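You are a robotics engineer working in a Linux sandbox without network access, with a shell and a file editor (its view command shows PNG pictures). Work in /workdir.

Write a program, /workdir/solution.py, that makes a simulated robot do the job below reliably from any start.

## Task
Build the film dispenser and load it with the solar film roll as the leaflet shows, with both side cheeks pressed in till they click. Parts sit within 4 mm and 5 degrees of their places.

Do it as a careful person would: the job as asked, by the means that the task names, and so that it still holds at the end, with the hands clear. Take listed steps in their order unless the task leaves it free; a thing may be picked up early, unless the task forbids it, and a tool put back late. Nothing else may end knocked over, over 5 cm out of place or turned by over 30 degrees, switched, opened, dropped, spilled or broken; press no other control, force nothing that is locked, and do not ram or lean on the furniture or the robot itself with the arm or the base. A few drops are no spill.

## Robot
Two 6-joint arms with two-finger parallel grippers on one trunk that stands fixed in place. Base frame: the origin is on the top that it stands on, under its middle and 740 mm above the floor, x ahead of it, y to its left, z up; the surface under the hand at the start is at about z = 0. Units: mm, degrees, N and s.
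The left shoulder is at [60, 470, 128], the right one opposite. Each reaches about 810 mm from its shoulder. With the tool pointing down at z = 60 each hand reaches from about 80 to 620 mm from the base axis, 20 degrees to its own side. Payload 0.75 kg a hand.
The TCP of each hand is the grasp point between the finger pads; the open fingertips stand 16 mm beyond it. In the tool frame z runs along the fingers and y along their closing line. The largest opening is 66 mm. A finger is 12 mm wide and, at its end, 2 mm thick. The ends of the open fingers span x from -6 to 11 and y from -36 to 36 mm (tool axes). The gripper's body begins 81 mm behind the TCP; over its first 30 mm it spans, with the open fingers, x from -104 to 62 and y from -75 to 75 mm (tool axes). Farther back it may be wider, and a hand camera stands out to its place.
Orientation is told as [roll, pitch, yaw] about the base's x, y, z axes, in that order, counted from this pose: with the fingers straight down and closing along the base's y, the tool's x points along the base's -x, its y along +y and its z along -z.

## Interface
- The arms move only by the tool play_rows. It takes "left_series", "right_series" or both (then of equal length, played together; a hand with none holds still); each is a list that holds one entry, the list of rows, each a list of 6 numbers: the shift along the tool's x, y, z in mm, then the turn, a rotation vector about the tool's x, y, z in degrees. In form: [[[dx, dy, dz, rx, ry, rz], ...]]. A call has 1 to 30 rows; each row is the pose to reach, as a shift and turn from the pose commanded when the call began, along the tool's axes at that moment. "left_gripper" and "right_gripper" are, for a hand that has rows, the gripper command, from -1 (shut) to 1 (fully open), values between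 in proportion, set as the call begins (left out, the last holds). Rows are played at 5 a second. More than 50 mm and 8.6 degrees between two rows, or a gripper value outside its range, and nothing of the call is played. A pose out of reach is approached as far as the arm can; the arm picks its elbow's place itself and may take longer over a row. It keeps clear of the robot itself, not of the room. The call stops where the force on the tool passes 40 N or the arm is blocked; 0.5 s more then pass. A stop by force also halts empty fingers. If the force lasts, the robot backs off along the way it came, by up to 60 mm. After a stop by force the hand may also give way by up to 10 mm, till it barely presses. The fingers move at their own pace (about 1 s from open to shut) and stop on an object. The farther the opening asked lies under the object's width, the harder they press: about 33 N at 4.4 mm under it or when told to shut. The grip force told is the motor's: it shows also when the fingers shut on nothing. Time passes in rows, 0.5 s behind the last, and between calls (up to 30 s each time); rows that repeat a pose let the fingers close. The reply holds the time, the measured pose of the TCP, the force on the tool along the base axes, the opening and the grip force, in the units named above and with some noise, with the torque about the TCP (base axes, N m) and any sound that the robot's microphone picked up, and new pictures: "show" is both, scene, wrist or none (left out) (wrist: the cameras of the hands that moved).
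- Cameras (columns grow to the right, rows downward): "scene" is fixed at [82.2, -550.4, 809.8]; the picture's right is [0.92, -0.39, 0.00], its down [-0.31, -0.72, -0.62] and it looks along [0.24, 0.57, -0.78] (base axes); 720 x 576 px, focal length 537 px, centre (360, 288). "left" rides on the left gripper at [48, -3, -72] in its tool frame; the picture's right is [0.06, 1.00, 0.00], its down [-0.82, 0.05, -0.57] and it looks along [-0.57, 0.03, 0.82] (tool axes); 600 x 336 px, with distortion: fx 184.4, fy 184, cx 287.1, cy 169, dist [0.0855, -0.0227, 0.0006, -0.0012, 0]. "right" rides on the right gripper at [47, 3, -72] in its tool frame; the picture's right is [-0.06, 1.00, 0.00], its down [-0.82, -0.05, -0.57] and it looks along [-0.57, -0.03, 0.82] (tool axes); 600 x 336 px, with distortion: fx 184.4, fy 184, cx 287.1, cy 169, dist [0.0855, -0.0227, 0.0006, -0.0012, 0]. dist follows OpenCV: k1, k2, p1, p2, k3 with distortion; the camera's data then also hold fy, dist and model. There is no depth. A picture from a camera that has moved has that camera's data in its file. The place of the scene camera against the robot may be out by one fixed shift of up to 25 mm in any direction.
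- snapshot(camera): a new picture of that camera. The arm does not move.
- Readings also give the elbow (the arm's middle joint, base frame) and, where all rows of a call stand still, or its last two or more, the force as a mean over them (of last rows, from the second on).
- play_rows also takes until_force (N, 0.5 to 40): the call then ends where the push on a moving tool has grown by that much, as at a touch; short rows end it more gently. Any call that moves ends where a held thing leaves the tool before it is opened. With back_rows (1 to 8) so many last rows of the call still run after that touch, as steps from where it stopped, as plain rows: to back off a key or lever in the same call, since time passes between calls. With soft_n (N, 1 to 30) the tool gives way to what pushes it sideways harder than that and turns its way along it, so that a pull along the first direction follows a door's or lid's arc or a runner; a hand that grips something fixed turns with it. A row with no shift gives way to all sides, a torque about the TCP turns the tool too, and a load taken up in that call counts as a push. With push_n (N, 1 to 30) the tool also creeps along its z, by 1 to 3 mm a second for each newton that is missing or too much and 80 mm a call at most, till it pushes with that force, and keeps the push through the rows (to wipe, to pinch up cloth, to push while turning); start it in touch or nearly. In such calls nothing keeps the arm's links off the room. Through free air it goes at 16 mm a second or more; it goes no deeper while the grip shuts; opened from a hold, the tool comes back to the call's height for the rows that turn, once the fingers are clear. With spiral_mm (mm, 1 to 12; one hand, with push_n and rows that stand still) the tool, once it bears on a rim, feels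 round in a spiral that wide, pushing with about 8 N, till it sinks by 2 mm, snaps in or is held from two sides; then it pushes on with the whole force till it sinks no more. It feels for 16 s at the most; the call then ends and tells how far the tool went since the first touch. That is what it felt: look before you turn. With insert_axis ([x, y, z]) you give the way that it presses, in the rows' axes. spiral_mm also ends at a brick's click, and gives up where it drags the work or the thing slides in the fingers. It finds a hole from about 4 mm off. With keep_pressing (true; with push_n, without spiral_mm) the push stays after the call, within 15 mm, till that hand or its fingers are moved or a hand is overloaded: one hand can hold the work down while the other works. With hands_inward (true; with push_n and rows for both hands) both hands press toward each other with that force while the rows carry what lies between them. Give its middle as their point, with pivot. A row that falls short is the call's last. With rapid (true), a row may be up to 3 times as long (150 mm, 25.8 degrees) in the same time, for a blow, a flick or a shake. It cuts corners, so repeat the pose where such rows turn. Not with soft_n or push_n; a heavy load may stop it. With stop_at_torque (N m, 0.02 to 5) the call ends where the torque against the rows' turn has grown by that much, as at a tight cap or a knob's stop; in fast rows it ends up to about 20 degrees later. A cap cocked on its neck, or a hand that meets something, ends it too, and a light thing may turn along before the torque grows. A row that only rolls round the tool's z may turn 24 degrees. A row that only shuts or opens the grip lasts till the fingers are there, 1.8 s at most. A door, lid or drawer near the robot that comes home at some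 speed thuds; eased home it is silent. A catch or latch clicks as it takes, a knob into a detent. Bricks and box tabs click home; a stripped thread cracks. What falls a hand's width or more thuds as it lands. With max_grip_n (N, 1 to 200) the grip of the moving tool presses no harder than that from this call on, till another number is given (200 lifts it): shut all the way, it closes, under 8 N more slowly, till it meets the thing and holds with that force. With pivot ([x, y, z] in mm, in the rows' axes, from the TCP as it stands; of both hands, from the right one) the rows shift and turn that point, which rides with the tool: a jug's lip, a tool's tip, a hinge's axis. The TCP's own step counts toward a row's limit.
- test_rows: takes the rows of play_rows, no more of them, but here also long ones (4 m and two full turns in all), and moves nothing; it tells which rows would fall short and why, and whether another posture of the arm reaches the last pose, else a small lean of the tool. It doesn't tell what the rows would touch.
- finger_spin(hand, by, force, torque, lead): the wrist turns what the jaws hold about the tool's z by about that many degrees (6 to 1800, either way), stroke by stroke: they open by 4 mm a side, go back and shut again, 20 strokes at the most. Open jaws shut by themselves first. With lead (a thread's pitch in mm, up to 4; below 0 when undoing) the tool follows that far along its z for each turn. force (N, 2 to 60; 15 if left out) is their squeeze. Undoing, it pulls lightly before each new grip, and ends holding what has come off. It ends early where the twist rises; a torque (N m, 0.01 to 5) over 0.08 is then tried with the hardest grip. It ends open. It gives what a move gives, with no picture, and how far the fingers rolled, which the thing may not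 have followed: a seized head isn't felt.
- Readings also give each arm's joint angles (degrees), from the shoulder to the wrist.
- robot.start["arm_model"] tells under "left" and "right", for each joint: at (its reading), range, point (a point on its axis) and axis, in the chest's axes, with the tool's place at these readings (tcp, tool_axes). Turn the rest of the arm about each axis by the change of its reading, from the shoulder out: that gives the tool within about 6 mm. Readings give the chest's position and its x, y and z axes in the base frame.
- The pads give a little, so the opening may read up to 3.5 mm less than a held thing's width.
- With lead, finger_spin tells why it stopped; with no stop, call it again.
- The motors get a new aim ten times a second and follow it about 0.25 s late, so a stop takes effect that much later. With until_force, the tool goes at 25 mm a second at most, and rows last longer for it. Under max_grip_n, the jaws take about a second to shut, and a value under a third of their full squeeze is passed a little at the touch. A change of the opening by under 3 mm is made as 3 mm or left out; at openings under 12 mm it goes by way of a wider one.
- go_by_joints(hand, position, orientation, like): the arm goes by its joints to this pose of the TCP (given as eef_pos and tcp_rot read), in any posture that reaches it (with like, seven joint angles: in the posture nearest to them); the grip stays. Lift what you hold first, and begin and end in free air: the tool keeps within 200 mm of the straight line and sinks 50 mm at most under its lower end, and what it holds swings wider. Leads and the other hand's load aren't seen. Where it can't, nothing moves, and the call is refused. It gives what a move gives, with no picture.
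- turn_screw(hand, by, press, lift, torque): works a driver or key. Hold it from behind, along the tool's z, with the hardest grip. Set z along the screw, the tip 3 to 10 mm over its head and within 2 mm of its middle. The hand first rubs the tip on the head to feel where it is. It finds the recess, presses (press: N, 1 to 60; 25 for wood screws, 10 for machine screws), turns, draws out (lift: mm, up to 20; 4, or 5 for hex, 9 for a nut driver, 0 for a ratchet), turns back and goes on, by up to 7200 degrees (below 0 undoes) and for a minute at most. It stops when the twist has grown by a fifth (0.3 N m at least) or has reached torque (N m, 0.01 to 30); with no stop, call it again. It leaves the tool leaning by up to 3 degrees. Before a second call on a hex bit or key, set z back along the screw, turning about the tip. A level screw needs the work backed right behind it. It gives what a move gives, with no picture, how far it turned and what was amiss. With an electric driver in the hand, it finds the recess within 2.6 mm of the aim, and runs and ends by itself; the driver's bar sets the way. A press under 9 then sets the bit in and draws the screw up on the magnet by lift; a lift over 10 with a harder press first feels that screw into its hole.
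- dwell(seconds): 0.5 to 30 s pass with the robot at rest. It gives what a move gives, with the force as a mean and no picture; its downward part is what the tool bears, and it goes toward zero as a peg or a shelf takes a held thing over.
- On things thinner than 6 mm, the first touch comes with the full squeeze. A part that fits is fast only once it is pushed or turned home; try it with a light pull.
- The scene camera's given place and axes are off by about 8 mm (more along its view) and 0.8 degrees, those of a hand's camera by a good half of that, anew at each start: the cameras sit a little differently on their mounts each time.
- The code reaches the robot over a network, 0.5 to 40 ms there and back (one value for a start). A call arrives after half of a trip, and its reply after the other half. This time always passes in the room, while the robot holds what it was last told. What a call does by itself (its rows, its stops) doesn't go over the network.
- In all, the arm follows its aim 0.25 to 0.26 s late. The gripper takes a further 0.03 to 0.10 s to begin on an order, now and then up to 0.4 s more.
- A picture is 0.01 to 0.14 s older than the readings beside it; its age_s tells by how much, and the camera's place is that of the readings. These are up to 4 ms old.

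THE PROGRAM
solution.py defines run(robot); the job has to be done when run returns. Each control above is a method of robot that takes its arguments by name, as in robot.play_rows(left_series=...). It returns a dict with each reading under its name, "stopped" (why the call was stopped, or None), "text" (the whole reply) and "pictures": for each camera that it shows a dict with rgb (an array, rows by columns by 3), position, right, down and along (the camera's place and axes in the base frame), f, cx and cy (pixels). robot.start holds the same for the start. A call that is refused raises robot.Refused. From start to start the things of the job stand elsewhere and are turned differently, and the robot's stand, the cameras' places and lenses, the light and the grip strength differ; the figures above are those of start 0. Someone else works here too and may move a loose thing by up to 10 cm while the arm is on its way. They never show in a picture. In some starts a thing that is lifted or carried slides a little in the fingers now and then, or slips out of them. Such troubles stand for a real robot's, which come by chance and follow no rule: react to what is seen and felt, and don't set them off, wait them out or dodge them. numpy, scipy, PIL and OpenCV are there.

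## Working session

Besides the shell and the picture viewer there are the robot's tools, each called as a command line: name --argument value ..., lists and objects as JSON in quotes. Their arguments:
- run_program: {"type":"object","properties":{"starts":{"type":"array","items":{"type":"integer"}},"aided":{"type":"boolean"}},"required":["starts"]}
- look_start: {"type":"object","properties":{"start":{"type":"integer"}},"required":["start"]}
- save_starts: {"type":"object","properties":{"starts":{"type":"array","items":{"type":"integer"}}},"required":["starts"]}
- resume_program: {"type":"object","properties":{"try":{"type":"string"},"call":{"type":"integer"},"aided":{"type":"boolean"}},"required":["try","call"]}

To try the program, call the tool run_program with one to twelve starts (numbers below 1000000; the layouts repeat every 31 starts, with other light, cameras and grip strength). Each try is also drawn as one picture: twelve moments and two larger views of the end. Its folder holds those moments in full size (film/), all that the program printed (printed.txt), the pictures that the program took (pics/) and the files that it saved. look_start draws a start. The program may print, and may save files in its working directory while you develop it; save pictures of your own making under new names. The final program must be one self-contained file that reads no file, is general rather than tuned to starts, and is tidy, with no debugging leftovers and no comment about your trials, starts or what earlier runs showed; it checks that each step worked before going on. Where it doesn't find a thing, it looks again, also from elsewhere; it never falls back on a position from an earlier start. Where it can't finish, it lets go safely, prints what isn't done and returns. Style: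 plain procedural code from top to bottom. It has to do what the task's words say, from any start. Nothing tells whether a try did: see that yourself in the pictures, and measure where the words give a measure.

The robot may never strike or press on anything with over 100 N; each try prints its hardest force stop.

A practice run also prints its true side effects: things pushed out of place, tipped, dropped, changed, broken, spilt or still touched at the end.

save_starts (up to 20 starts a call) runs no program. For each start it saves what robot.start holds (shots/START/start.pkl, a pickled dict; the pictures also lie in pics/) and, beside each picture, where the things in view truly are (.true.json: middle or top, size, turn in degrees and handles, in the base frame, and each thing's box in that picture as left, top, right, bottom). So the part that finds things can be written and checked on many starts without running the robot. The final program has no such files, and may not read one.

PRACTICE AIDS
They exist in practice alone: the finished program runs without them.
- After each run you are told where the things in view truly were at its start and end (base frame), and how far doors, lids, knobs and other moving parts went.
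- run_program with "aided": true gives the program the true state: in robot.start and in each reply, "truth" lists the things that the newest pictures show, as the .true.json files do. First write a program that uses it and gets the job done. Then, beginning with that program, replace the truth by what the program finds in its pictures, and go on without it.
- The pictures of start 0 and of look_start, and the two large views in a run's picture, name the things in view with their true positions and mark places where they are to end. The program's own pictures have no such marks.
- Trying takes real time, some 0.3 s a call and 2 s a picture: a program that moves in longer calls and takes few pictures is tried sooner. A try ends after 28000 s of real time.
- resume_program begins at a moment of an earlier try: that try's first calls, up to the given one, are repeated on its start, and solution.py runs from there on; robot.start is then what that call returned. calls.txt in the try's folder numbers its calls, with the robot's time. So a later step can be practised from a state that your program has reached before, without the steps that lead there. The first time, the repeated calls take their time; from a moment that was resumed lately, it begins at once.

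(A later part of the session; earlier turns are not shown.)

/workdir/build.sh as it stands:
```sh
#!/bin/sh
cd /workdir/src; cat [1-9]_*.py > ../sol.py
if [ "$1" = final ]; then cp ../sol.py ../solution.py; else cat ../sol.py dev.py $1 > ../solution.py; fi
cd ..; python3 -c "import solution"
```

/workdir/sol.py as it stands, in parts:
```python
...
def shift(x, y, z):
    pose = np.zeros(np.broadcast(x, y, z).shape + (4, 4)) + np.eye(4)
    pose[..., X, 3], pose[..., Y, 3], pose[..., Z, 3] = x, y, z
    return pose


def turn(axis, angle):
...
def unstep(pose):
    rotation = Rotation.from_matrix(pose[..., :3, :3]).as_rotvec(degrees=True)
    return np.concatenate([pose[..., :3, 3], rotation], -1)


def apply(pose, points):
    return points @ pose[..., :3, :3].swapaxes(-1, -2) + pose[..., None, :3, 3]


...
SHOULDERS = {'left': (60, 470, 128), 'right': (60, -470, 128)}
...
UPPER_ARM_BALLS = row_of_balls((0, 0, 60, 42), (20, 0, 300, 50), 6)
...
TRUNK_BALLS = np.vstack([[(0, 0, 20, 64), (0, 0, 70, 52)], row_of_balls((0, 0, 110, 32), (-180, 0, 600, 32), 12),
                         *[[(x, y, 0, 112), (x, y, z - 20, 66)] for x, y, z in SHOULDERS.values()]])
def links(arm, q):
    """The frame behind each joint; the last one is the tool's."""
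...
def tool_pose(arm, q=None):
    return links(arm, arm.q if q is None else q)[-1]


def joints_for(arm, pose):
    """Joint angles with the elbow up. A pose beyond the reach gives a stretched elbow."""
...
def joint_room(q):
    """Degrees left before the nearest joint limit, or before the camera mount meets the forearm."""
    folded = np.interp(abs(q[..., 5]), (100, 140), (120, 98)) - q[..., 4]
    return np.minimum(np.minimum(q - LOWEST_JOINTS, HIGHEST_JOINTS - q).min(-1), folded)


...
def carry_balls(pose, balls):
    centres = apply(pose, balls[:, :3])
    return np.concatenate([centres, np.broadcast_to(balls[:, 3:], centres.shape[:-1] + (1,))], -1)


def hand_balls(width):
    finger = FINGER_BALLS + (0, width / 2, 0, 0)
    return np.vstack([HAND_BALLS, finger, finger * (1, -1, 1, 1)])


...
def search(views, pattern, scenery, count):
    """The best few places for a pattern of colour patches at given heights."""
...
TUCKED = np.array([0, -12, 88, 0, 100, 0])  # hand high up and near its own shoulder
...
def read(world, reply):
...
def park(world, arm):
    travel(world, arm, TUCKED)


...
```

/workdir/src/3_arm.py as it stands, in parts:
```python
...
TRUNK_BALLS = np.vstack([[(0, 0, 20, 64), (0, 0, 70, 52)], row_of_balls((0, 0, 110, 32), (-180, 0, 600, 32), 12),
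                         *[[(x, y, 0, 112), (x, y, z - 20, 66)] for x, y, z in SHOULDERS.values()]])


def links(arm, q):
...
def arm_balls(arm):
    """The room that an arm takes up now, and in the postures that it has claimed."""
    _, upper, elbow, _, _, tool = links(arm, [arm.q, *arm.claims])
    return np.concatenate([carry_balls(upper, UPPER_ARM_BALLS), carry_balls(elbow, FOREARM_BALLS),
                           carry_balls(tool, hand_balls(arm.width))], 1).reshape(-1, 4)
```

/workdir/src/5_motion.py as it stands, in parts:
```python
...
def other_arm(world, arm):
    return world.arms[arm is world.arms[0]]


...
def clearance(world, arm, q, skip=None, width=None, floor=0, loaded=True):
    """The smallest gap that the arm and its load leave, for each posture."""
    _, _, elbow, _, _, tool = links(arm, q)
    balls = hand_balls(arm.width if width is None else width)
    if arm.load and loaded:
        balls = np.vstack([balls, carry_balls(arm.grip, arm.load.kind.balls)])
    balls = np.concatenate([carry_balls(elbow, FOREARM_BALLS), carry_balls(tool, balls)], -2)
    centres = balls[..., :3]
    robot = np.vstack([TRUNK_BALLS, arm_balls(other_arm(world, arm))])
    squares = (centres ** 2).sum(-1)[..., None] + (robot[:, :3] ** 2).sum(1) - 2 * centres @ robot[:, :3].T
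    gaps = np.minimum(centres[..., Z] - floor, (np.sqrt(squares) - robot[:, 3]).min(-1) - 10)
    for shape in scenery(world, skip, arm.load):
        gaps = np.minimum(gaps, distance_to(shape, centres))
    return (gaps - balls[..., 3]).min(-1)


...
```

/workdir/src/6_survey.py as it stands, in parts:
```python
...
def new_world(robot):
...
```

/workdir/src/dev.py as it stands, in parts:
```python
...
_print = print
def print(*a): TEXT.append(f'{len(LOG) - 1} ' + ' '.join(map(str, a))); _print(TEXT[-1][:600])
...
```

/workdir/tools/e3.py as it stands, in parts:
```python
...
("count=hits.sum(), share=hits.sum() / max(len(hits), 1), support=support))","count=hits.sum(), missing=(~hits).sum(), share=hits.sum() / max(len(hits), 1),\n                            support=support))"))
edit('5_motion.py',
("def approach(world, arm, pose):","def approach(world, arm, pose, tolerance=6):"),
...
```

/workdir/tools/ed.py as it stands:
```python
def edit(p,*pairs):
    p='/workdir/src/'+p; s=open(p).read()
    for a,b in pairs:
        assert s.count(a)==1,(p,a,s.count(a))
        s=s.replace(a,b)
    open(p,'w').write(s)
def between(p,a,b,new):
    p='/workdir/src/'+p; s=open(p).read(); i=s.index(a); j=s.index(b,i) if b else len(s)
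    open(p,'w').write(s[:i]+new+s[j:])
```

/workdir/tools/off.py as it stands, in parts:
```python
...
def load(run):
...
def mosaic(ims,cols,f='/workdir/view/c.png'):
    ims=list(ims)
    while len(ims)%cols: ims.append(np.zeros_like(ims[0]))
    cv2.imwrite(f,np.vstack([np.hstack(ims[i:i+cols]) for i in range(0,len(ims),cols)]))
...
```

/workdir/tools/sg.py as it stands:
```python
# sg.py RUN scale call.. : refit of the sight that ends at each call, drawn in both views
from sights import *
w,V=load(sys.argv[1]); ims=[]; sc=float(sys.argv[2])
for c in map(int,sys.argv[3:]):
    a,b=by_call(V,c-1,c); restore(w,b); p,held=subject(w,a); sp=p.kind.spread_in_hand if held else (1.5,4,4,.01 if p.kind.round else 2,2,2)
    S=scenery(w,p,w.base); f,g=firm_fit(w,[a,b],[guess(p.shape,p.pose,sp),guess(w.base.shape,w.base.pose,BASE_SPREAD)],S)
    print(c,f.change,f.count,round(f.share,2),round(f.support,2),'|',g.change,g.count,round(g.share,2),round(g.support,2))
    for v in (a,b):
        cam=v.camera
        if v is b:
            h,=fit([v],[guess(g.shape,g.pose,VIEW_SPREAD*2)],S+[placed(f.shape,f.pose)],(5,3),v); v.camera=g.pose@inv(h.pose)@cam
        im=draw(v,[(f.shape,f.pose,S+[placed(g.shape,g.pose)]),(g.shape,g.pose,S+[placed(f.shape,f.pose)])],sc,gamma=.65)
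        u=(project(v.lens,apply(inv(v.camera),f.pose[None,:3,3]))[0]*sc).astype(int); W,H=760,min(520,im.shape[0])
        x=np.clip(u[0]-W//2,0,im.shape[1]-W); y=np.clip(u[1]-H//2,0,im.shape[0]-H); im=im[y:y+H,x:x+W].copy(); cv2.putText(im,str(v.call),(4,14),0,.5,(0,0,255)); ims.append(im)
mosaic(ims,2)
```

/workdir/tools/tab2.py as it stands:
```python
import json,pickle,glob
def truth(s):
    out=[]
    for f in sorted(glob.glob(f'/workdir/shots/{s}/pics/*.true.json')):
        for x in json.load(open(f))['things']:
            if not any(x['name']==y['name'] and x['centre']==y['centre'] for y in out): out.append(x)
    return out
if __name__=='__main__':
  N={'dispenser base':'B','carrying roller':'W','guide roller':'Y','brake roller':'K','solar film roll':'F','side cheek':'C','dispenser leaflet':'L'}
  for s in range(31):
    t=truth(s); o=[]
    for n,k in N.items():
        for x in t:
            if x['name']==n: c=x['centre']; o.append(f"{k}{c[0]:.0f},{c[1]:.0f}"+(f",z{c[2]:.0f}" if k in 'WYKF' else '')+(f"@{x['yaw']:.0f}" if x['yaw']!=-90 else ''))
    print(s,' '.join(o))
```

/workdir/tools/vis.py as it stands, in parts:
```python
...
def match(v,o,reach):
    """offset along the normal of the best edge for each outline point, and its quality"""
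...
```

```bash
cd /workdir/tools; cat > /tmp/t3.py <<'EOF'
import pickle,sys,glob,re,collections
import numpy as np
C=collections.Counter()
for f in sorted(glob.glob('/workdir/runs/01[456]_*/log.pkl')):
    L=pickle.load(open(f,'rb'))[0]
    for i,(n,kw,r,_) in enumerate(L[1:],1):
        extra=[l for l in r['text'].splitlines() if not re.match(r'(time|left_|right_|chest|heard|picture)',l)]
        for l in extra:
            k=re.sub(r'[-\d.]+','N',l)[:150]; C[k]+=1
            if 'short' in l or 'clear' in l or 'reach' in l:
                s=[x for x in kw if 'series' in x][0].split('_')[0]
                print(f[14:25],i,s,np.round(r[s+'_joint angles']),l[:170])
for k,v in C.most_common(20): print(v,k)
EOF
./py /tmp/t3.py | tail -50
```

```text
016_start16 332 right [  52.  -32.    0.  149.   -2.   65. -122.] right hand out of reach, approached as far as the arm can: row 3 (row 3: the arm would meet the robot's body; short by 4.0 mm and 0.0 degrees)
016_start16 333 right [  52.  -32.    0.  149.   -2.   65. -122.] right hand out of reach, approached as far as the arm can: row 1 (row 1: the arm would meet the robot's body; short by 7.0 mm and 1.0 degrees)
016_start16 334 right [  52.  -32.    0.  149.   -2.   65. -122.] right hand out of reach, approached as far as the arm can: row 1 (row 1: the arm would meet the robot's body; short by 8.0 mm and 1.0 degrees)
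016_start16 335 right [  52.  -32.    0.  149.   -2.   65. -122.] right hand out of reach, approached as far as the arm can: row 1 (row 1: the arm would meet the robot's body; short by 8.0 mm and 1.0 degrees)
016_start16 337 right [  52.  -32.    0.  149.   -2.   65. -122.] right hand out of reach, approached as far as the arm can: row 1 (row 1: the arm would meet the robot's body; short by 8.0 mm and 0.0 degrees)
016_start16 338 right [  52.  -33.    0.  149.   -2.   66. -122.] right hand out of reach, approached as far as the arm can: row 3 (row 3: the arm would meet the robot's body; short by 7.0 mm and 0.0 degrees)
016_start16 356 right [  42.  -26.    0.  147.    7.   67. -136.] right hand out of reach, approached as far as the arm can: row 2 (row 2: the arm would meet the robot's body; short by 6.0 mm and 0.0 degrees)
016_start16 357 right [  42.  -26.    0.  147.    7.   68. -136.] right hand out of reach, approached as far as the arm can: row 3 (row 3: the arm would meet the robot's body; short by 6.0 mm and 0.0 degrees)
016_start16 378 right [  46.  -28.    0.  149.    0.   61. -129.] right hand out of reach, approached as far as the arm can: row 3 (row 3: the arm would meet the robot's body; short by 3.0 mm and 0.0 degrees)
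016_start16 379 right [  46.  -28.    0.  149.    0.   62. -129.] right hand out of reach, approached as far as the arm can: row 2 (row 2: the arm would meet the robot's body; short by 5.0 mm and 0.0 degrees)
7034 left joints allow a turn about the tool's z of: [N, N]
5672 right joints allow a turn about the tool's z of: [N, N]
10 right hand out of reach, approached as far as the arm can: row N (row N: the arm would meet the robot's body; short by N mm and N degrees)
6 stopped in row N (left hand): the held thing left the tool; the commanded pose is now the measured one
1 stopped in row N (right hand): the held thing left the tool; the commanded pose is now the measured one
```

```bash
cd /workdir/tools; cat > /tmp/t4.py <<'EOF'
from off import *
out=[]
for f in sorted(glob.glob('/workdir/runs/01[456]_*/log.pkl')):
    L=pickle.load(open(f,'rb'))[0]; w=new_world(Record(start=L[0][2]))
    for i,(n,kw,r,_) in enumerate(L[1:],1):
        read(w,r); a=w.arms[[x for x in kw if 'series' in x][0][0]=='r']; T=tool_pose(a); B=carry_balls(T,hand_balls(a.width))
        d=norm(B[:,None,:3]-TRUNK_BALLS[:,:3],axis=-1)-B[:,3:]-TRUNK_BALLS[:,3]-10
        U=carry_balls(links(a,a.q)[1],UPPER_ARM_BALLS); du=(norm(B[:,None,:3]-U[:,:3],axis=-1)-B[:,3:]-U[:,3]).min()
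        k=np.unravel_index(d.argmin(),d.shape)
        out.append((d.min(),du,'short' in r['text'],f[14:25],i,k,a.q.round(),(B[k[0],:3]-SHOULDERS[a.name]).round()))
out.sort(key=lambda x:x[0])
for o in out[:45]: print(round(o[0]),round(o[1]),o[2:5],[int(x) for x in o[5]],o[6],o[7])
print([ (round(o[0]),round(o[1])) for o in out if o[2]])
out.sort(key=lambda x:x[1])
for o in out[:22]: print(round(o[0]),round(o[1]),o[2:5],[int(x) for x in o[5]],o[6],o[7])
EOF
./py /tmp/t4.py; grep -n "test_rows" -l /workdir/tools/*.py /workdir/runs/*/printed.txt | head
```

```text
8 235 (False, '015_start11', 132) [13, 4] [ 82.  14.  96.   2.  76. -93.] [-36. 410.  94.]
11 234 (False, '015_start11', 131) [13, 4] [ 82.  13.  98.   2.  75. -93.] [-37. 405.  96.]
11 74 (False, '016_start16', 401) [19, 16] [  32.  -10.  145.   14.   65. -152.] [ 101.   86. -100.]
11 74 (False, '016_start16', 402) [19, 16] [  32.  -10.  145.   14.   65. -152.] [ 101.   86. -100.]
12 76 (True, '016_start16', 357) [19, 16] [  42.  -26.  147.    7.   68. -136.] [ 88.  82. -65.]
13 233 (False, '015_start11', 130) [13, 4] [ 82.  12.  97.   2.  77. -92.] [-37. 405. 103.]
15 236 (False, '015_start11', 133) [13, 4] [ 82.  11. 102.   2.  69. -92.] [-38. 397.  87.]
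16 237 (False, '015_start11', 134) [13, 4] [ 82.  11. 103.   2.  68. -92.] [-38. 395.  84.]
16 237 (False, '015_start11', 135) [13, 4] [ 82.  11. 103.   2.  68. -92.] [-38. 395.  84.]
16 66 (True, '016_start16', 338) [19, 16] [  52.  -33.  149.   -2.   66. -122.] [ 91.  80. -58.]
16 78 (True, '016_start16', 356) [19, 16] [  42.  -26.  147.    7.   67. -136.] [ 93.  85. -67.]
16 74 (False, '016_start16', 403) [19, 16] [  32.  -10.  145.   14.   65. -152.] [ 101.   92. -100.]
16 236 (False, '015_start11', 137) [13, 4] [ 82.  11. 103.   2.  68. -92.] [-38. 394.  83.]
16 236 (False, '015_start11', 136) [13, 4] [ 82.  11. 103.   2.  68. -92.] [-38. 394.  83.]
16 236 (False, '015_start11', 138) [13, 4] [ 82.  11. 103.   2.  68. -92.] [-38. 394.  83.]
16 74 (True, '016_start16', 379) [19, 16] [  46.  -28.  149.    0.   62. -129.] [102.  81. -75.]
16 78 (False, '016_start16', 354) [19, 16] [  42.  -26.  146.    7.   68. -136.] [ 91.  84. -63.]
16 78 (False, '016_start16', 355) [19, 16] [  42.  -26.  146.    7.   68. -136.] [ 91.  84. -63.]
17 79 (False, '016_start16', 400) [19, 16] [  32.  -14.  143.   13.   71. -150.] [100.  86. -78.]
18 68 (True, '016_start16', 337) [19, 16] [  52.  -32.  149.   -2.   65. -121.] [ 93.  83. -60.]
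18 68 (False, '016_start16', 336) [19, 16] [  52.  -32.  149.   -2.   65. -122.] [ 93.  83. -60.]
18 69 (True, '016_start16', 335) [19, 16] [  52.  -32.  149.   -2.   65. -122.] [ 93.  83. -60.]
18 69 (True, '016_start16', 334) [19, 16] [  52.  -32.  149.   -2.   65. -122.] [ 93.  83. -60.]
18 69 (True, '016_start16', 333) [19, 16] [  52.  -32.  149.   -2.   65. -122.] [ 93.  83. -60.]
18 69 (True, '016_start16', 332) [19, 16] [  52.  -32.  149.   -2.   65. -122.] [ 93.  83. -59.]
18 75 (True, '016_start16', 378) [19, 16] [  47.  -28.  149.    0.   61. -129.] [103.  82. -75.]
20 76 (False, '015_start6/', 523) [23, 16] [  42.  -21.  152.   -3.   49. -130.] [120.  69. -65.]
20 76 (False, '015_start6/', 524) [23, 16] [  42.  -21.  152.   -3.   49. -130.] [120.  69. -65.]
21 235 (False, '015_start11', 128) [13, 4] [ 82.  10. 101.   2.  71. -93.] [-38. 395. 103.]
21 235 (False, '015_start11', 127) [13, 4] [ 82.  10. 101.   2.  72. -93.] [-38. 395. 104.]
22 76 (False, '015_start6/', 409) [23, 16] [  42.  -20.  151.   -4.   50. -130.] [121.  69. -64.]
22 76 (False, '015_start6/', 410) [23, 16] [  42.  -20.  151.   -4.   50. -130.] [121.  69. -64.]
22 77 (False, '016_start16', 376) [19, 16] [  47.  -30.  148.    0.   64. -129.] [101.  83. -63.]
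22 77 (False, '016_start16', 377) [19, 16] [  47.  -30.  148.    0.   64. -129.] [102.  83. -63.]
23 235 (False, '015_start11', 126) [13, 4] [ 82.   9.  99.   2.  74. -92.] [-39. 396. 114.]
23 77 (False, '015_start6/', 499) [23, 16] [  43.  -20.  151.   -4.   50. -129.] [121.  72. -63.]
24 233 (False, '015_start11', 121) [13, 5] [ 82.   9.  97.   1.  76. -92.] [-40. 397. 126.]
24 234 (False, '015_start11', 124) [13, 5] [ 82.   9.  97.   1.  76. -92.] [-40. 397. 126.]
24 83 (False, '016_start18', 346) [23, 16] [  42.  -19.  151.   -1.   49. -130.] [118.  79. -65.]
24 83 (False, '016_start18', 347) [23, 16] [  42.  -19.  151.   -1.   49. -130.] [118.  79. -65.]
24 75 (False, '015_start6/', 525) [23, 16] [  42.  -20.  152.   -3.   49. -131.] [121.  76. -65.]
24 84 (False, '016_start16', 398) [19, 16] [  32.  -17.  141.   13.   75. -149.] [ 99.  85. -58.]
24 84 (False, '016_start16', 399) [19, 16] [  32.  -17.  141.   13.   75. -149.] [ 99.  85. -58.]
25 235 (False, '015_start8/', 173) [11, 1] [86. 49. 53. -1. 72. -1.] [-15. 558. -13.]
25 77 (False, '015_start6/', 411) [23, 16] [  43.  -20.  151.   -4.   50. -130.] [121.  77. -64.]
[(12, 76), (16, 66), (16, 78), (16, 74), (18, 68), (18, 69), (18, 69), (18, 69), (18, 69), (18, 75)]
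40 52 (False, '015_start6/', 511) [13, 17] [  45.  -55.  141.  -10.   69. -161.] [ 21.  38. 126.]
40 52 (False, '015_start6/', 512) [13, 17] [  45.  -55.  141.  -10.   69. -161.] [ 21.  38. 126.]
16 66 (True, '016_start16', 338) [19, 16] [  52.  -33.  149.   -2.   66. -122.] [ 91.  80. -58.]
70 68 (False, '016_start16', 385) [13, 17] [ 42. -57. 137.   4.  83. 157.] [ 33.  -9. 159.]
70 68 (False, '016_start16', 386) [13, 17] [ 42. -57. 137.   4.  83. 157.] [ 33.  -9. 159.]
18 68 (True, '016_start16', 337) [19, 16] [  52.  -32.  149.   -2.   65. -121.] [ 93.  83. -60.]
18 68 (False, '016_start16', 336) [19, 16] [  52.  -32.  149.   -2.   65. -122.] [ 93.  83. -60.]
18 69 (True, '016_start16', 335) [19, 16] [  52.  -32.  149.   -2.   65. -122.] [ 93.  83. -60.]
18 69 (True, '016_start16', 334) [19, 16] [  52.  -32.  149.   -2.   65. -122.] [ 93.  83. -60.]
18 69 (True, '016_start16', 332) [19, 16] [  52.  -32.  149.   -2.   65. -122.] [ 93.  83. -59.]
18 69 (True, '016_start16', 333) [19, 16] [  52.  -32.  149.   -2.   65. -122.] [ 93.  83. -60.]
37 71 (False, '015_start7/', 52) [13, 17] [-10. -31. 143.  57.  74. 116.] [117.  11.  71.]
37 71 (False, '015_start7/', 53) [13, 17] [-10. -31. 143.  57.  74. 116.] [117.  11.  71.]
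26 73 (False, '015_start6/', 522) [21, 16] [  42.  -24.  150.   -3.   55. -131.] [123.  71. -66.]
30 74 (False, '016_start16', 328) [24, 17] [  52.  -35.  145.   -2.   72. -122.] [82. 74. 20.]
11 74 (False, '016_start16', 401) [19, 16] [  32.  -10.  145.   14.   65. -152.] [ 101.   86. -100.]
11 74 (False, '016_start16', 402) [19, 16] [  32.  -10.  145.   14.   65. -152.] [ 101.   86. -100.]
16 74 (False, '016_start16', 403) [19, 16] [  32.  -10.  145.   14.   65. -152.] [ 101.   92. -100.]
31 74 (False, '016_start16', 331) [24, 17] [  52.  -35.  145.   -2.   71. -122.] [83. 75. 20.]
31 74 (False, '016_start16', 330) [24, 17] [  52.  -35.  145.   -2.   71. -122.] [83. 75. 19.]
31 74 (False, '016_start16', 329) [24, 17] [  52.  -35.  145.   -2.   71. -122.] [83. 75. 19.]
16 74 (True, '016_start16', 379) [19, 16] [  46.  -28.  149.    0.   62. -129.] [102.  81. -75.]
```

```bash
cd /workdir; cat > src/x_probe.py <<'EOF'

def run(robot):
    world = new_world(robot); arm = world.arms[1]; rng = np.random.default_rng(1); out = []
    for a in world.arms[::-1]: park(world, a)
    sh = np.array(SHOULDERS['right'], float)
    while len(out) < 900:
        target = 'own' if len(out) < 650 else 'trunk'
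        z, yaw, lean, dirn = rng.uniform((15, 0, 0, 0), (170 if rng.random() < .6 else 330, 360, 35, 360))
        R = turn(Z, dirn) @ turn(Y, lean) @ turn(Z, yaw) @ turn(Y, 180)
        if target == 'own':
            az = np.radians(rng.uniform(-40, 130)); r = np.linspace(330, 62, 30); c = sh
        else:
            az = np.radians(rng.uniform(-120, 30)); r = np.linspace(270, 20, 30); c = np.zeros(3)
        poses = shift(c[0] + r * np.cos(az), c[1] + r * np.sin(az), z) @ R
        q = joints_for(arm, poses); ok = np.minimum.accumulate(joint_room(q)) > 1
        if ok.sum() < 14 or abs(np.diff(q[ok], axis=0)).max() > 20: continue
        mid = tool_pose(arm, (q[0] + arm.aim) / 2 * (1, 0, 0, 0, 0, 1) + TUCKED)
        rows = unstep(inv(tool_pose(arm, arm.aim)) @ np.array([mid, *poses[ok][:29]]))
        try: t = robot.test_rows(right_series=[rows.tolist()])['text']
        except robot.Refused as e: t = 'REFUSED ' + str(e)
        out.append((target, q[ok][:29], t))
        if len(out) < 4: _print(t)
    pickle.dump(out, open('probe.pkl', 'wb'))
EOF
./build.sh x_probe.py
```

```text
(no output)
```

run_program --starts '[0]'

```text
start 0: the program ran to its end; ended at 16 s after 902 calls; force stops 0; side effects: none; picture: runs/017_start0/film.png
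truly, at the start (base frame, mm): dispenser base middle [275.0, -67.0, 12.0], turned 173.0 degrees; carrying roller middle [218.0, 287.0, 11.0], turned -92.0 degrees; guide roller middle [313.0, 300.0, 20.0], turned -90.0 degrees; brake roller middle [368.0, 300.0, 20.0], turned -90.0 degrees; carrying roller middle [423.0, 300.0, 20.0], turned -90.0 degrees; solar film roll middle [178.0, -311.0, 34.0], turned 160.0 degrees; side cheek middle [405.0, -275.0, 69.0], turned -90.0 degrees; side cheek middle [405.0, -345.0, 69.0], turned -90.0 degrees; dispenser leaflet middle [597.0, -6.0, 133.0], turned -85.0 degrees
truly, at the end (base frame, mm): dispenser base middle [275.0, -67.0, 12.0], turned 173.0 degrees; carrying roller middle [218.0, 287.0, 11.0], turned -92.0 degrees; guide roller middle [313.0, 300.0, 20.0], turned -90.0 degrees; brake roller middle [368.0, 300.0, 20.0], turned -90.0 degrees; carrying roller middle [423.0, 300.0, 20.0], turned -90.0 degrees; solar film roll middle [178.0, -311.0, 34.0], turned 160.0 degrees; side cheek middle [405.0, -275.0, 69.0], turned -90.0 degrees; side cheek middle [405.0, -345.0, 69.0], turned -90.0 degrees; roller wax tub middle [650.0, 530.0, 45.0], turned -72.0 degrees; core plug box middle [660.0, -540.0, 26.0], turned -99.0 degrees
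right hand would fall short: row 30 (row 30: the arm would meet the robot's body; short by 9.0 mm and 0.0 degrees; no clear posture reaches the last pose from here; it does with the tool turned by [14.0, -3.0, 5.0] degrees about the base axes)
every row is in reach
right hand would fall short: row 30 (row 30: the arm would meet the robot's body; short by 3.0 mm and 0.0 degrees; no clear posture reaches the last pose from here; it does with the tool turned by [-14.0, 6.0, 1.0] degrees about the base axes)
```

```bash
cd /workdir; ./build.sh; cd tools; cat > /tmp/t5.py <<'EOF'
from off import *
import re,collections
D=pickle.load(open('/workdir/runs/017_start0/probe.pkl','rb'))
C=collections.Counter(re.sub(r'[-\d.]+','N',t)[:110] for _,_,t in D)
for k,v in C.most_common(14): print(v,k)
arm=Record(name='right'); rows=[]
for tg,q,t in D:
    m=re.search(r'\(row (\d+): ([^;]*);',t)
    n=len(q) if not m else int(m[1])-2
    if m and 'body' not in m[2] and 'itself' not in m[2]: 
        if n>0: rows.append((tg,q[n-1],0))
        continue
    if n<0: continue
    if n>0: rows.append((tg,q[n-1],0))
    if m and n>0: rows.append((tg,q[n],1))
for tg in('own','trunk'):
    Q=np.array([r[1] for r in rows if r[0]==tg]); y=np.array([r[2] for r in rows if r[0]==tg])
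    B=carry_balls(tool_pose(arm,Q),hand_balls(66)); d=norm(B[:,:,None,:3]-TRUNK_BALLS[:,:3],axis=-1)-B[:,:,3:]-TRUNK_BALLS[:,3]-10
    g=d.min((1,2)); print(tg,'bad',y.sum(),np.percentile(g[y>0],[0,10,50,90,97,100]).round(),'good',np.percentile(g[y==0],[0,10,50,90,100]).round())
    for i in np.argsort(-g*y)[:14]: print(round(g[i]),Q[i].round(),(tool_pose(arm,Q[i])[:3,3]-(SHOULDERS['right'] if tg=='own' else 0)).round(),[int(x) for x in np.unravel_index(d[i].argmin(),d[i].shape)])
pickle.dump(rows,open('/workdir/view/bound.pkl','wb'))
EOF
./py /tmp/t5.py
```

```text
199 every row is in reach
107 right hand would fall short: row N, N, N, N, N, N, N, N, N, N, N, N, N, N, N, N, N, N, N, N, N, N, N, N, N, N,
69 right hand would fall short: row N, N, N, N, N, N, N, N, N (row N: the arm would meet the robot's body; short 
59 right hand would fall short: row N, N, N, N, N, N, N, N (row N: the arm would meet the robot's body; short by 
58 right hand would fall short: row N, N, N, N, N, N, N, N, N, N (row N: the arm would meet the robot's body; sho
58 right hand would fall short: row N, N, N, N (row N: the arm would meet the robot's body; short by N mm and N d
56 right hand would fall short: row N, N, N, N, N, N, N (row N: the arm would meet the robot's body; short by N m
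53 right hand would fall short: row N, N, N (row N: the arm would meet the robot's body; short by N mm and N degr
42 right hand would fall short: row N, N, N, N, N, N (row N: the arm would meet the robot's body; short by N mm a
40 right hand would fall short: row N, N (row N: the arm would meet the robot's body; short by N mm and N degrees
39 right hand would fall short: row N, N, N, N, N, N, N, N, N, N, N (row N: the arm would meet the robot's body; 
36 right hand would fall short: row N, N, N, N, N (row N: the arm would meet the robot's body; short by N mm and 
33 right hand would fall short: row N (row N: the arm would meet the robot's body; short by N mm and N degrees; n
15 right hand would fall short: row N, N, N, N, N, N, N, N, N, N, N, N (row N: the arm would meet the robot's bod
own bad 388 [-43. -25.  -1.  13.  17.  27.] good [-37. -20.   6.  41. 196.]
27 [151.  -1. 144. -25.  64.  21.] [ -98.  142. -107.] [27, 16]
21 [ 81. -17. 141.  11.  80. -72.] [-14. 145. -41.] [25, 16]
21 [ -52.  -15.  139.   12.   80. -104.] [123. -93. -41.] [25, 16]
20 [-10. -41. 153.   2.  63.  28.] [144. -20. -44.] [15, 17]
20 [-22. -31. 153.  -9.  56.  59.] [140. -85. -68.] [42, 16]
20 [-10. -25. 148.  19.  76. -67.] [130.  41. -45.] [25, 16]
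20 [ 22. -37. 148.   0.  70. -53.] [134.  55. -30.] [30, 17]
19 [ 77. -66. 148. -25. 109.  84.] [ 79. -13.  40.] [27, 17]
18 [-41. -31. 150.   7.  60. 104.] [137. -90. -59.] [0, 17]
17 [ -17.  -27.  151.   -1.   56. -137.] [155. -52. -76.] [13, 17]
17 [103. -25. 158.  14.  35. -73.] [ -70.  178. -100.] [30, 16]
17 [116. -25. 151.   0.  53. 112.] [-78. 154. -80.] [36, 16]
17 [ -2. -27. 143.  -1.  79.  48.] [136.  -9. -32.] [39, 16]
16 [113. -38. 147.   0.  71.  69.] [-58. 133. -24.] [44, 17]
trunk bad 180 [-50. -37. -30. -23. -20. -16.] good [-42. -30. -23. -14.  96.]
-24 [ 84.  35.  72.  17.  88. 121.] [54. -9. 65.] [40, 1]
-29 [ 94.  29.  92.  -9.  92. -70.] [  70. -122.   37.] [13, 1]
-25 [ 91.  11.  96. -13.  69. -38.] [ 93. -51. 128.] [13, 4]
-20 [87. 33. 82. -5. 91. 57.] [ 99. -73.  39.] [11, 1]
-15 [ 81.  18. 108.  16.  37.   4.] [ 96. -16.  33.] [26, 0]
-27 [ 98.  18. 112. -31.  45. 132.] [ 72. -52.  18.] [32, 1]
-26 [99. 18. 96.  2. 91. 98.] [   2. -132.   94.] [11, 3]
-19 [93. 23. 75.  2. 83. 68.] [ 28.  -7. 137.] [15, 4]
-37 [ 99.  22.  78. -21.  94.  64.] [ 65. -48. 153.] [11, 4]
-18 [  81.   15.  113.   38.   30. -111.] [72. -3. 52.] [19, 0]
-21 [86. 22. 96.  2. 63. 44.] [ 88. -43.  42.] [30, 1]
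-18 [91. 14. 98.  8. 76. 69.] [ 28. -85.  97.] [11, 4]
-16 [ 79.  33.  84.  23.  76. 112.] [ 69. -19.  27.] [39, 0]
-21 [93. 17. 96. -9. 65.  0.] [ 68. -43.  81.] [5, 3]
```

```bash
cd /workdir/tools; cat > /tmp/t6.py <<'EOF'
from off import *
from scipy.optimize import minimize
rows=pickle.load(open('/workdir/view/bound.pkl','rb')); arm=Record(name='right')
Q=np.array([r[1] for r in rows if r[0]=='own']); y=np.array([r[2] for r in rows if r[0]=='own'])
B=carry_balls(tool_pose(arm,Q),hand_balls(66)); B[...,:2]-=SHOULDERS['right'][:2]
def gaps(M): return (norm(B[:,:,None,:3]-M[:,:3],axis=-1)-B[:,:,3:]-M[:,3]-10).min((1,2))
def show(M): g=gaps(M); print(M.round().tolist(),'bad',np.percentile(g[y>0],[0,10,50,90,97,100]).round())
show(np.array([[0,0,0,112],[0,0,108,66.]]))
for M in ([[0,0,0,112],[0,0,108,66.]],[[0,0,0,112],[0,0,60,80],[0,0,130,66.]]):
    M=np.array(M,float)
    def mk(p): N=M.copy(); N[:,2:]=p.reshape(-1,2); return N
    def cost(p): g=gaps(mk(p))[y>0]; return np.mean(np.where(g>0,25*g,-g))
    r=minimize(cost,M[:,2:].ravel(),method='Powell'); show(mk(r.x))
def cost(p): g=gaps(p.reshape(-1,4))[y>0]; return np.mean(np.where(g>0,25*g,-g))
r=minimize(cost,np.array([[0,50,0,70],[0,-50,0,70],[-50,0,0,70],[0,0,60,80],[0,0,130,66.]]).ravel(),method='Powell'); show(r.x.reshape(-1,4))
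EOF
./py /tmp/t6.py; cat plan.py
```

```text
[[0.0, 0.0, 0.0, 112.0], [0.0, 0.0, 108.0, 66.0]] bad [-43. -25.  -1.  13.  17.  27.]
[[0.0, 0.0, -10.0, 137.0], [0.0, 0.0, 180.0, 24.0]] bad [-50. -25. -13.  -3.   1.   3.]
[[0.0, 0.0, -13.0, 139.0], [0.0, 0.0, 45.0, 78.0], [0.0, 0.0, 176.0, 26.0]] bad [-51. -25. -13.  -3.   0.   3.]
[[23.0, 13.0, 29.0, 93.0], [0.0, -50.0, 0.0, 70.0], [-298.0, 66.0, 105.0, 75.0], [-16.0, -15.0, 18.0, 130.0], [-24.0, -33.0, 150.0, 67.0]] bad [-51. -25. -11.  -3.   0.   4.]
from off import *
for s in (map(int,sys.argv[1:]) if sys.argv[1:] else range(31)):
    w=new_world(Record(start=pickle.load(open(f'/workdir/shots/{s}/start.pkl','rb')))); w.truth=truth(s); t=time.time()
    for a in w.arms: a.q=TUCKED*1.
    w.base.pose=true_poses(w,'base')[0]; w.leaflet.pose=true_poses(w,'leaflet')[0]; used={}
    for p in w.parts:
        k=used[p.kind.name]=used.get(p.kind.name,-1)+1; p.pose=true_poses(w,p.kind.name)[k]
    out=[]
    for kind,seats in STEPS:
      sh=SHOULDERS['right' if kind is SIDE_CHEEK else 'left']
      for seat in sorted(seats,key=lambda seat:-norm((w.base.pose@seat)[:3,3]-sh)):
        for _ in range(3):
            try:
                pl=choose_plan(w,kind,seat); p=pl.part; n=(pl.lean,pl.along,pl.take.turn,pl.take.turn)
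                ro=lambda m:int(round(np.degrees(np.arcsin(m[2,1]))))
                out.append(f'{pl.arm.name[0]}{pl.cost:.0f}'+(f'({n[0]},{n[1]},{ro(n[2])},{ro(n[3])})' if pl.cost>25 else '')+'>'*(pl.seat is SPARE_NOTCHES))
                if pl.seat is not SPARE_NOTCHES: break
                p.pose=w.base.pose@SPARE_NOTCHES
            except Trouble: out.append('NONE'); p=next(p for p in w.parts if p.kind is kind and p.seat is None); break
        p.pose=None; p.seat=seat; w.base.shape=join([w.base.shape,placed(kind.shape,seat)])
    print(s,*out,f'{time.time()-t:.0f}s')
```

```bash
cd /workdir/tools; cat > /tmp/e2.py <<'EOF'
from ed import *
edit('3_arm.py', ('''for x, y, z in SHOULDERS.values()]])
''','''for x, y, z in SHOULDERS.values()]])
MOUNT_BALLS = np.array([(x, y, -10, 136) for x, y, _ in SHOULDERS.values()])  # the robot keeps its hands out of these
'''))
edit('5_motion.py', ('robot = np.vstack([TRUNK_BALLS, arm_balls(other_arm(world, arm))])', 'robot = np.vstack([TRUNK_BALLS, MOUNT_BALLS, arm_balls(other_arm(world, arm))])'))
EOF
./py /tmp/e2.py; ../build.sh; (./py plan.py 16 6 18 10 13 0 17 21 14 23 > /tmp/p1.txt &  ./py plan.py 8 4 12 19 22 26 3 20 25 9 > /tmp/p2.txt; wait); cat /tmp/p1.txt /tmp/p2.txt
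```

```text
16 r10 r0 l18 l14 l14 r144(0,0,-48,-48) l18 2s
6 r24 r0 r14 l25(30,0,0,0) l21 r4 l28(40,0,0,0) 2s
18 r17 r0 l12 l4 l0 r0 l8 0s
10 r0 r0 l29(0,0,0,0) l21 l16 r0 l43(45,0,0,0) 3s
13 r0 r0 l14 l10 l14 r0 l14 1s
0 r0 r0 l16 l8 l0 r0 l15 1s
17 r7 r0 l15 l4 l0 r0 l8 1s
21 r2 r0 l16 l4 l36(0,0,0,0)> r6 r0 l8 2s
14 r14 r0 l4 l0 l7 r0 l4 0s
23 l28(40,0,0,0) r0 l0 l0 l0 l27(30,0,0,0) l0 0s
8 r24 r0 r4 l4 l0 r4 l10 1s
4 r15 r0 l34(30,0,0,0) l27(20,0,0,0) l20 r0 l29(35,0,0,0) 3s
12 r7 r0 l12 l0 l0 r0 l8 0s
19 r0 r0 l16 l4 l36(0,0,0,0)> r6 r0 l8 2s
22 r0 r0 r14 l29(0,0,0,0) l21 r0 r69(40,-40,-6,-6) 5s
26 r14 r0 l16 l8 l37(0,0,0,0)> r7 r0 l15 2s
3 r18 r0 l0 l0 l0 r0 l0 0s
20 r4 r0 l38(30,0,0,0) l35(30,0,0,0) r0 r0 l28(40,0,0,0) 3s
25 r21 r0 l7 l4 l0 r0 l10 0s
9 r0 r0 r21 l17 r0 r0 l62(5,0,0,0) 3s
```

```bash
cd /workdir/tools; cat > /tmp/t7.py <<'EOF'
from off import *
rows=pickle.load(open('/workdir/view/bound.pkl','rb')); arm=Record(name='right')
Q=np.array([r[1] for r in rows if r[0]=='own']); y=np.array([r[2] for r in rows if r[0]=='own']); T=tool_pose(arm,Q)
ims=[]
for col in ('roll','az'):
  for zt in (0,-50,-100):
    P=apply(T,np.array([[0,0,zt]]))[:,0]-np.r_[SHOULDERS['right'][:2],0]; im=np.full((420,420,3),255,'uint8')
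    for k in range(0,420,50): cv2.line(im,(int(k*1.5),0),(int(k*1.5),420),(220,)*3); cv2.line(im,(0,419-k),(420,419-k),(220,)*3)
    for p,b,q in zip(P,y,Q):
        if b:
            h=abs(q[5])/180*130 if col=='roll' else (np.degrees(np.arctan2(p[1],p[0]))+60)/220*130
            c=cv2.cvtColor(np.uint8([[[h,255,220]]]),cv2.COLOR_HSV2BGR)[0,0]; cv2.circle(im,(int(norm(p[:2])*1.5),419-int(p[2])),3,tuple(map(int,c)),-1)
    cv2.putText(im,f'{col} zt={zt}',(4,14),0,.5,(0,0,0)); ims.append(im)
mosaic(ims,3)
EOF
./py /tmp/t7.py
```

```text
(no output)
```

View /workdir/view/c.png

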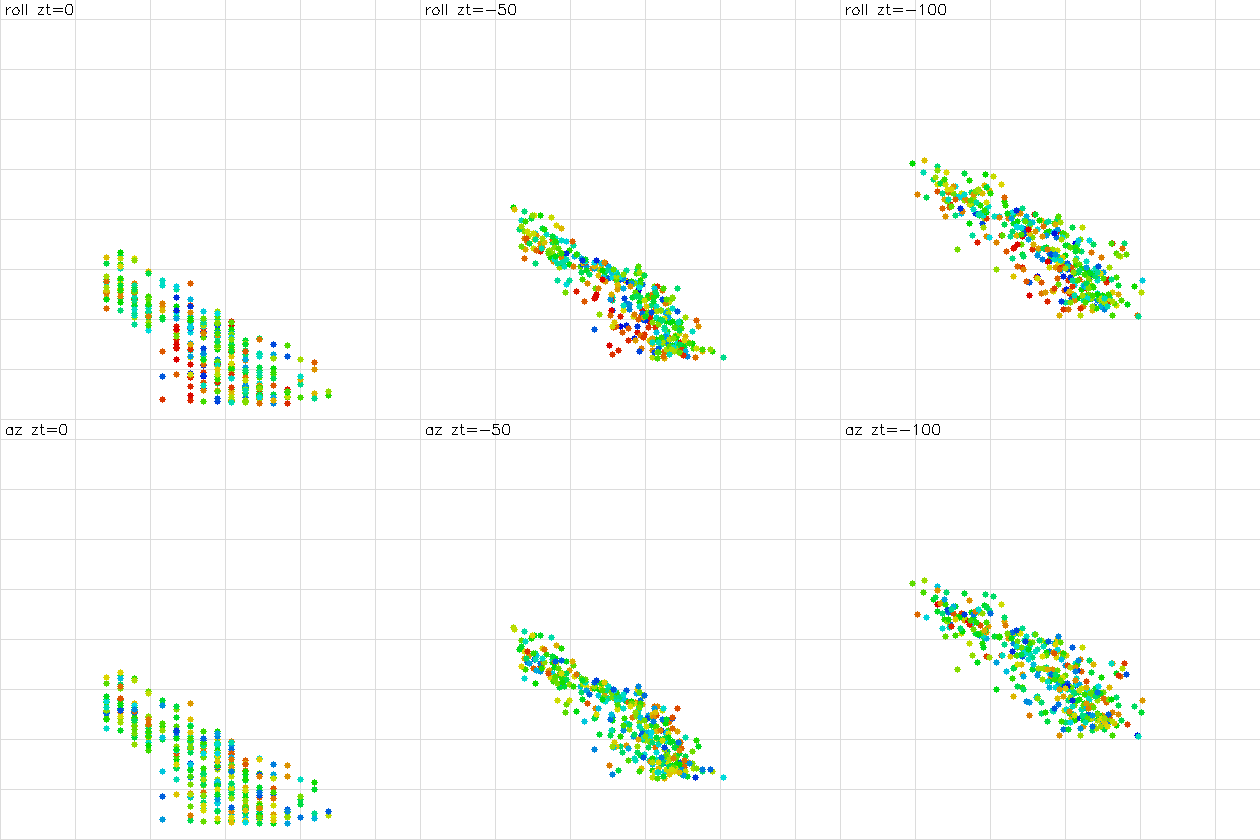

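```bash
cd /workdir/tools; cat > /tmp/t6.py <<'EOF'
from off import *
from scipy.optimize import minimize
rows=pickle.load(open('/workdir/view/bound.pkl','rb')); arm=Record(name='right')
Q=np.array([r[1] for r in rows if r[0]=='own']); y=np.array([r[2] for r in rows if r[0]=='own'])
X16=np.array([[52,-32,149,-2,65,-122],[42,-26,147,7,67,-136],[47,-28,149,0,61,-129],[32,-10,145,14,65,-152],[42,-21,152,-3,49,-130.]])
def balls(Q):
    B=carry_balls(tool_pose(arm,Q),hand_balls(66)); B[...,:2]-=SHOULDERS['right'][:2]; return B
def gaps(B,p): return (np.hypot((norm(B[...,:2],axis=-1)-p[0]).clip(0),(B[...,2]-p[1]).clip(0))-B[...,3]-p[2]).min(1)
B=balls(Q)
def cost(p): g=gaps(B,p)[y>0]; return np.mean(np.where(g>0,25*g,-g))
for p0 in ([100,100,10],[60,60,60]):
    r=minimize(cost,p0,method='Nelder-Mead'); print(r.x,np.percentile(gaps(B,r.x)[y>0],[0,10,50,90,97,100]).round(),gaps(balls(X16),r.x))
def gb(B,p): return (norm(B[...,:3]-(0,0,p[0]),axis=-1)-B[...,3]-p[1])[:,K].min(1)
for K in (slice(None),[*range(19),23,24,29,30,31,32,37,38,43,44,45,46]):
  def cost(p): g=gb(B,p)[y>0]; return np.mean(np.where(g>0,25*g,-g))
  r=minimize(cost,[30,120],method='Nelder-Mead'); print(r.x,np.percentile(gb(B,r.x)[y>0],[0,10,50,90,97,100]).round(),gb(balls(X16),r.x))
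EOF
./py /tmp/t6.py
```

```text
[123.87 151.    -6.  ] [-31. -16.  -8.  -2.   0.  14.] [ -8.    -8.    -8.     1.08 -23.05]
[-252.9  -131.17  424.52] [-50. -34. -15.  -4.   1.   7.] [ -2.27  -4.81   2.24 -13.53   1.83]
[ 47.59 119.62] [-48. -35. -14.  -3.   0.  24.] [-1.85 -0.81  3.87  2.55  5.87]
[ 58.72 122.89] [-51. -34. -19.  -7.   3.  17.] [-9.59 -7.23 -3.8  -2.16 -0.3 ]
```

```bash
cd /workdir/tools; sed -i 's/(x, y, -10, 136)/(x, y, 48, 110)/' ../src/3_arm.py; ../build.sh; sed -i "s/if pl.cost>25 else/if pl.cost>25 or kind is FILM else/" plan.py; (./py plan.py 16 6 18 10 > /tmp/p1.txt &  ./py plan.py 13 0 17 21 14 > /tmp/p2.txt; wait); cat /tmp/p1.txt /tmp/p2.txt; ./py sg.py 016_start13 2.2 128 134; grep -A14 " 93 While" ../runs/016_start16/notes.txt | cut -c1-120
```

```text
16 r10 r0 l18 l14 l14 r33(30,0,6,6) l18 2s
6 r24 r0 r14 l25(30,0,0,0) l21 r4(5,0,0,0) l28(40,0,0,0) 2s
18 r17 r0 l12 l4 l0 r0(0,0,0,0) l8 0s
10 r0 r0 l29(0,0,0,0) l21 l16 r0(0,0,0,0) l43(45,0,0,0) 2s
13 r0 r0 l14 l10 l14 r0(0,0,0,0) l14 1s
0 r0 r0 l16 l8 l0 r0(0,0,0,0) l15 1s
17 r7 r0 l15 l4 l0 r0(0,0,0,0) l8 1s
21 r2 r0 l16 l4 l36(0,0,0,0)> r6 r0(0,0,0,0) l8 2s
14 r14 r0 l4 l0 l7 r0(0,0,0,0) l4 0s
128 [ 0.46  0.07 -0.26  0.07  0.47  0.03] 184 0.91 0.96 | [-3.    0.1   1.02  0.07 -0.08  0.07] 239 0.65 0.43
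134 [-0.42 -0.15  0.02 -0.01 -0.16  0.03] 199 0.94 0.97 | [-0.71 -0.03  0.94 -0.03 -0.03 -0.03] 245 0.65 0.39
```

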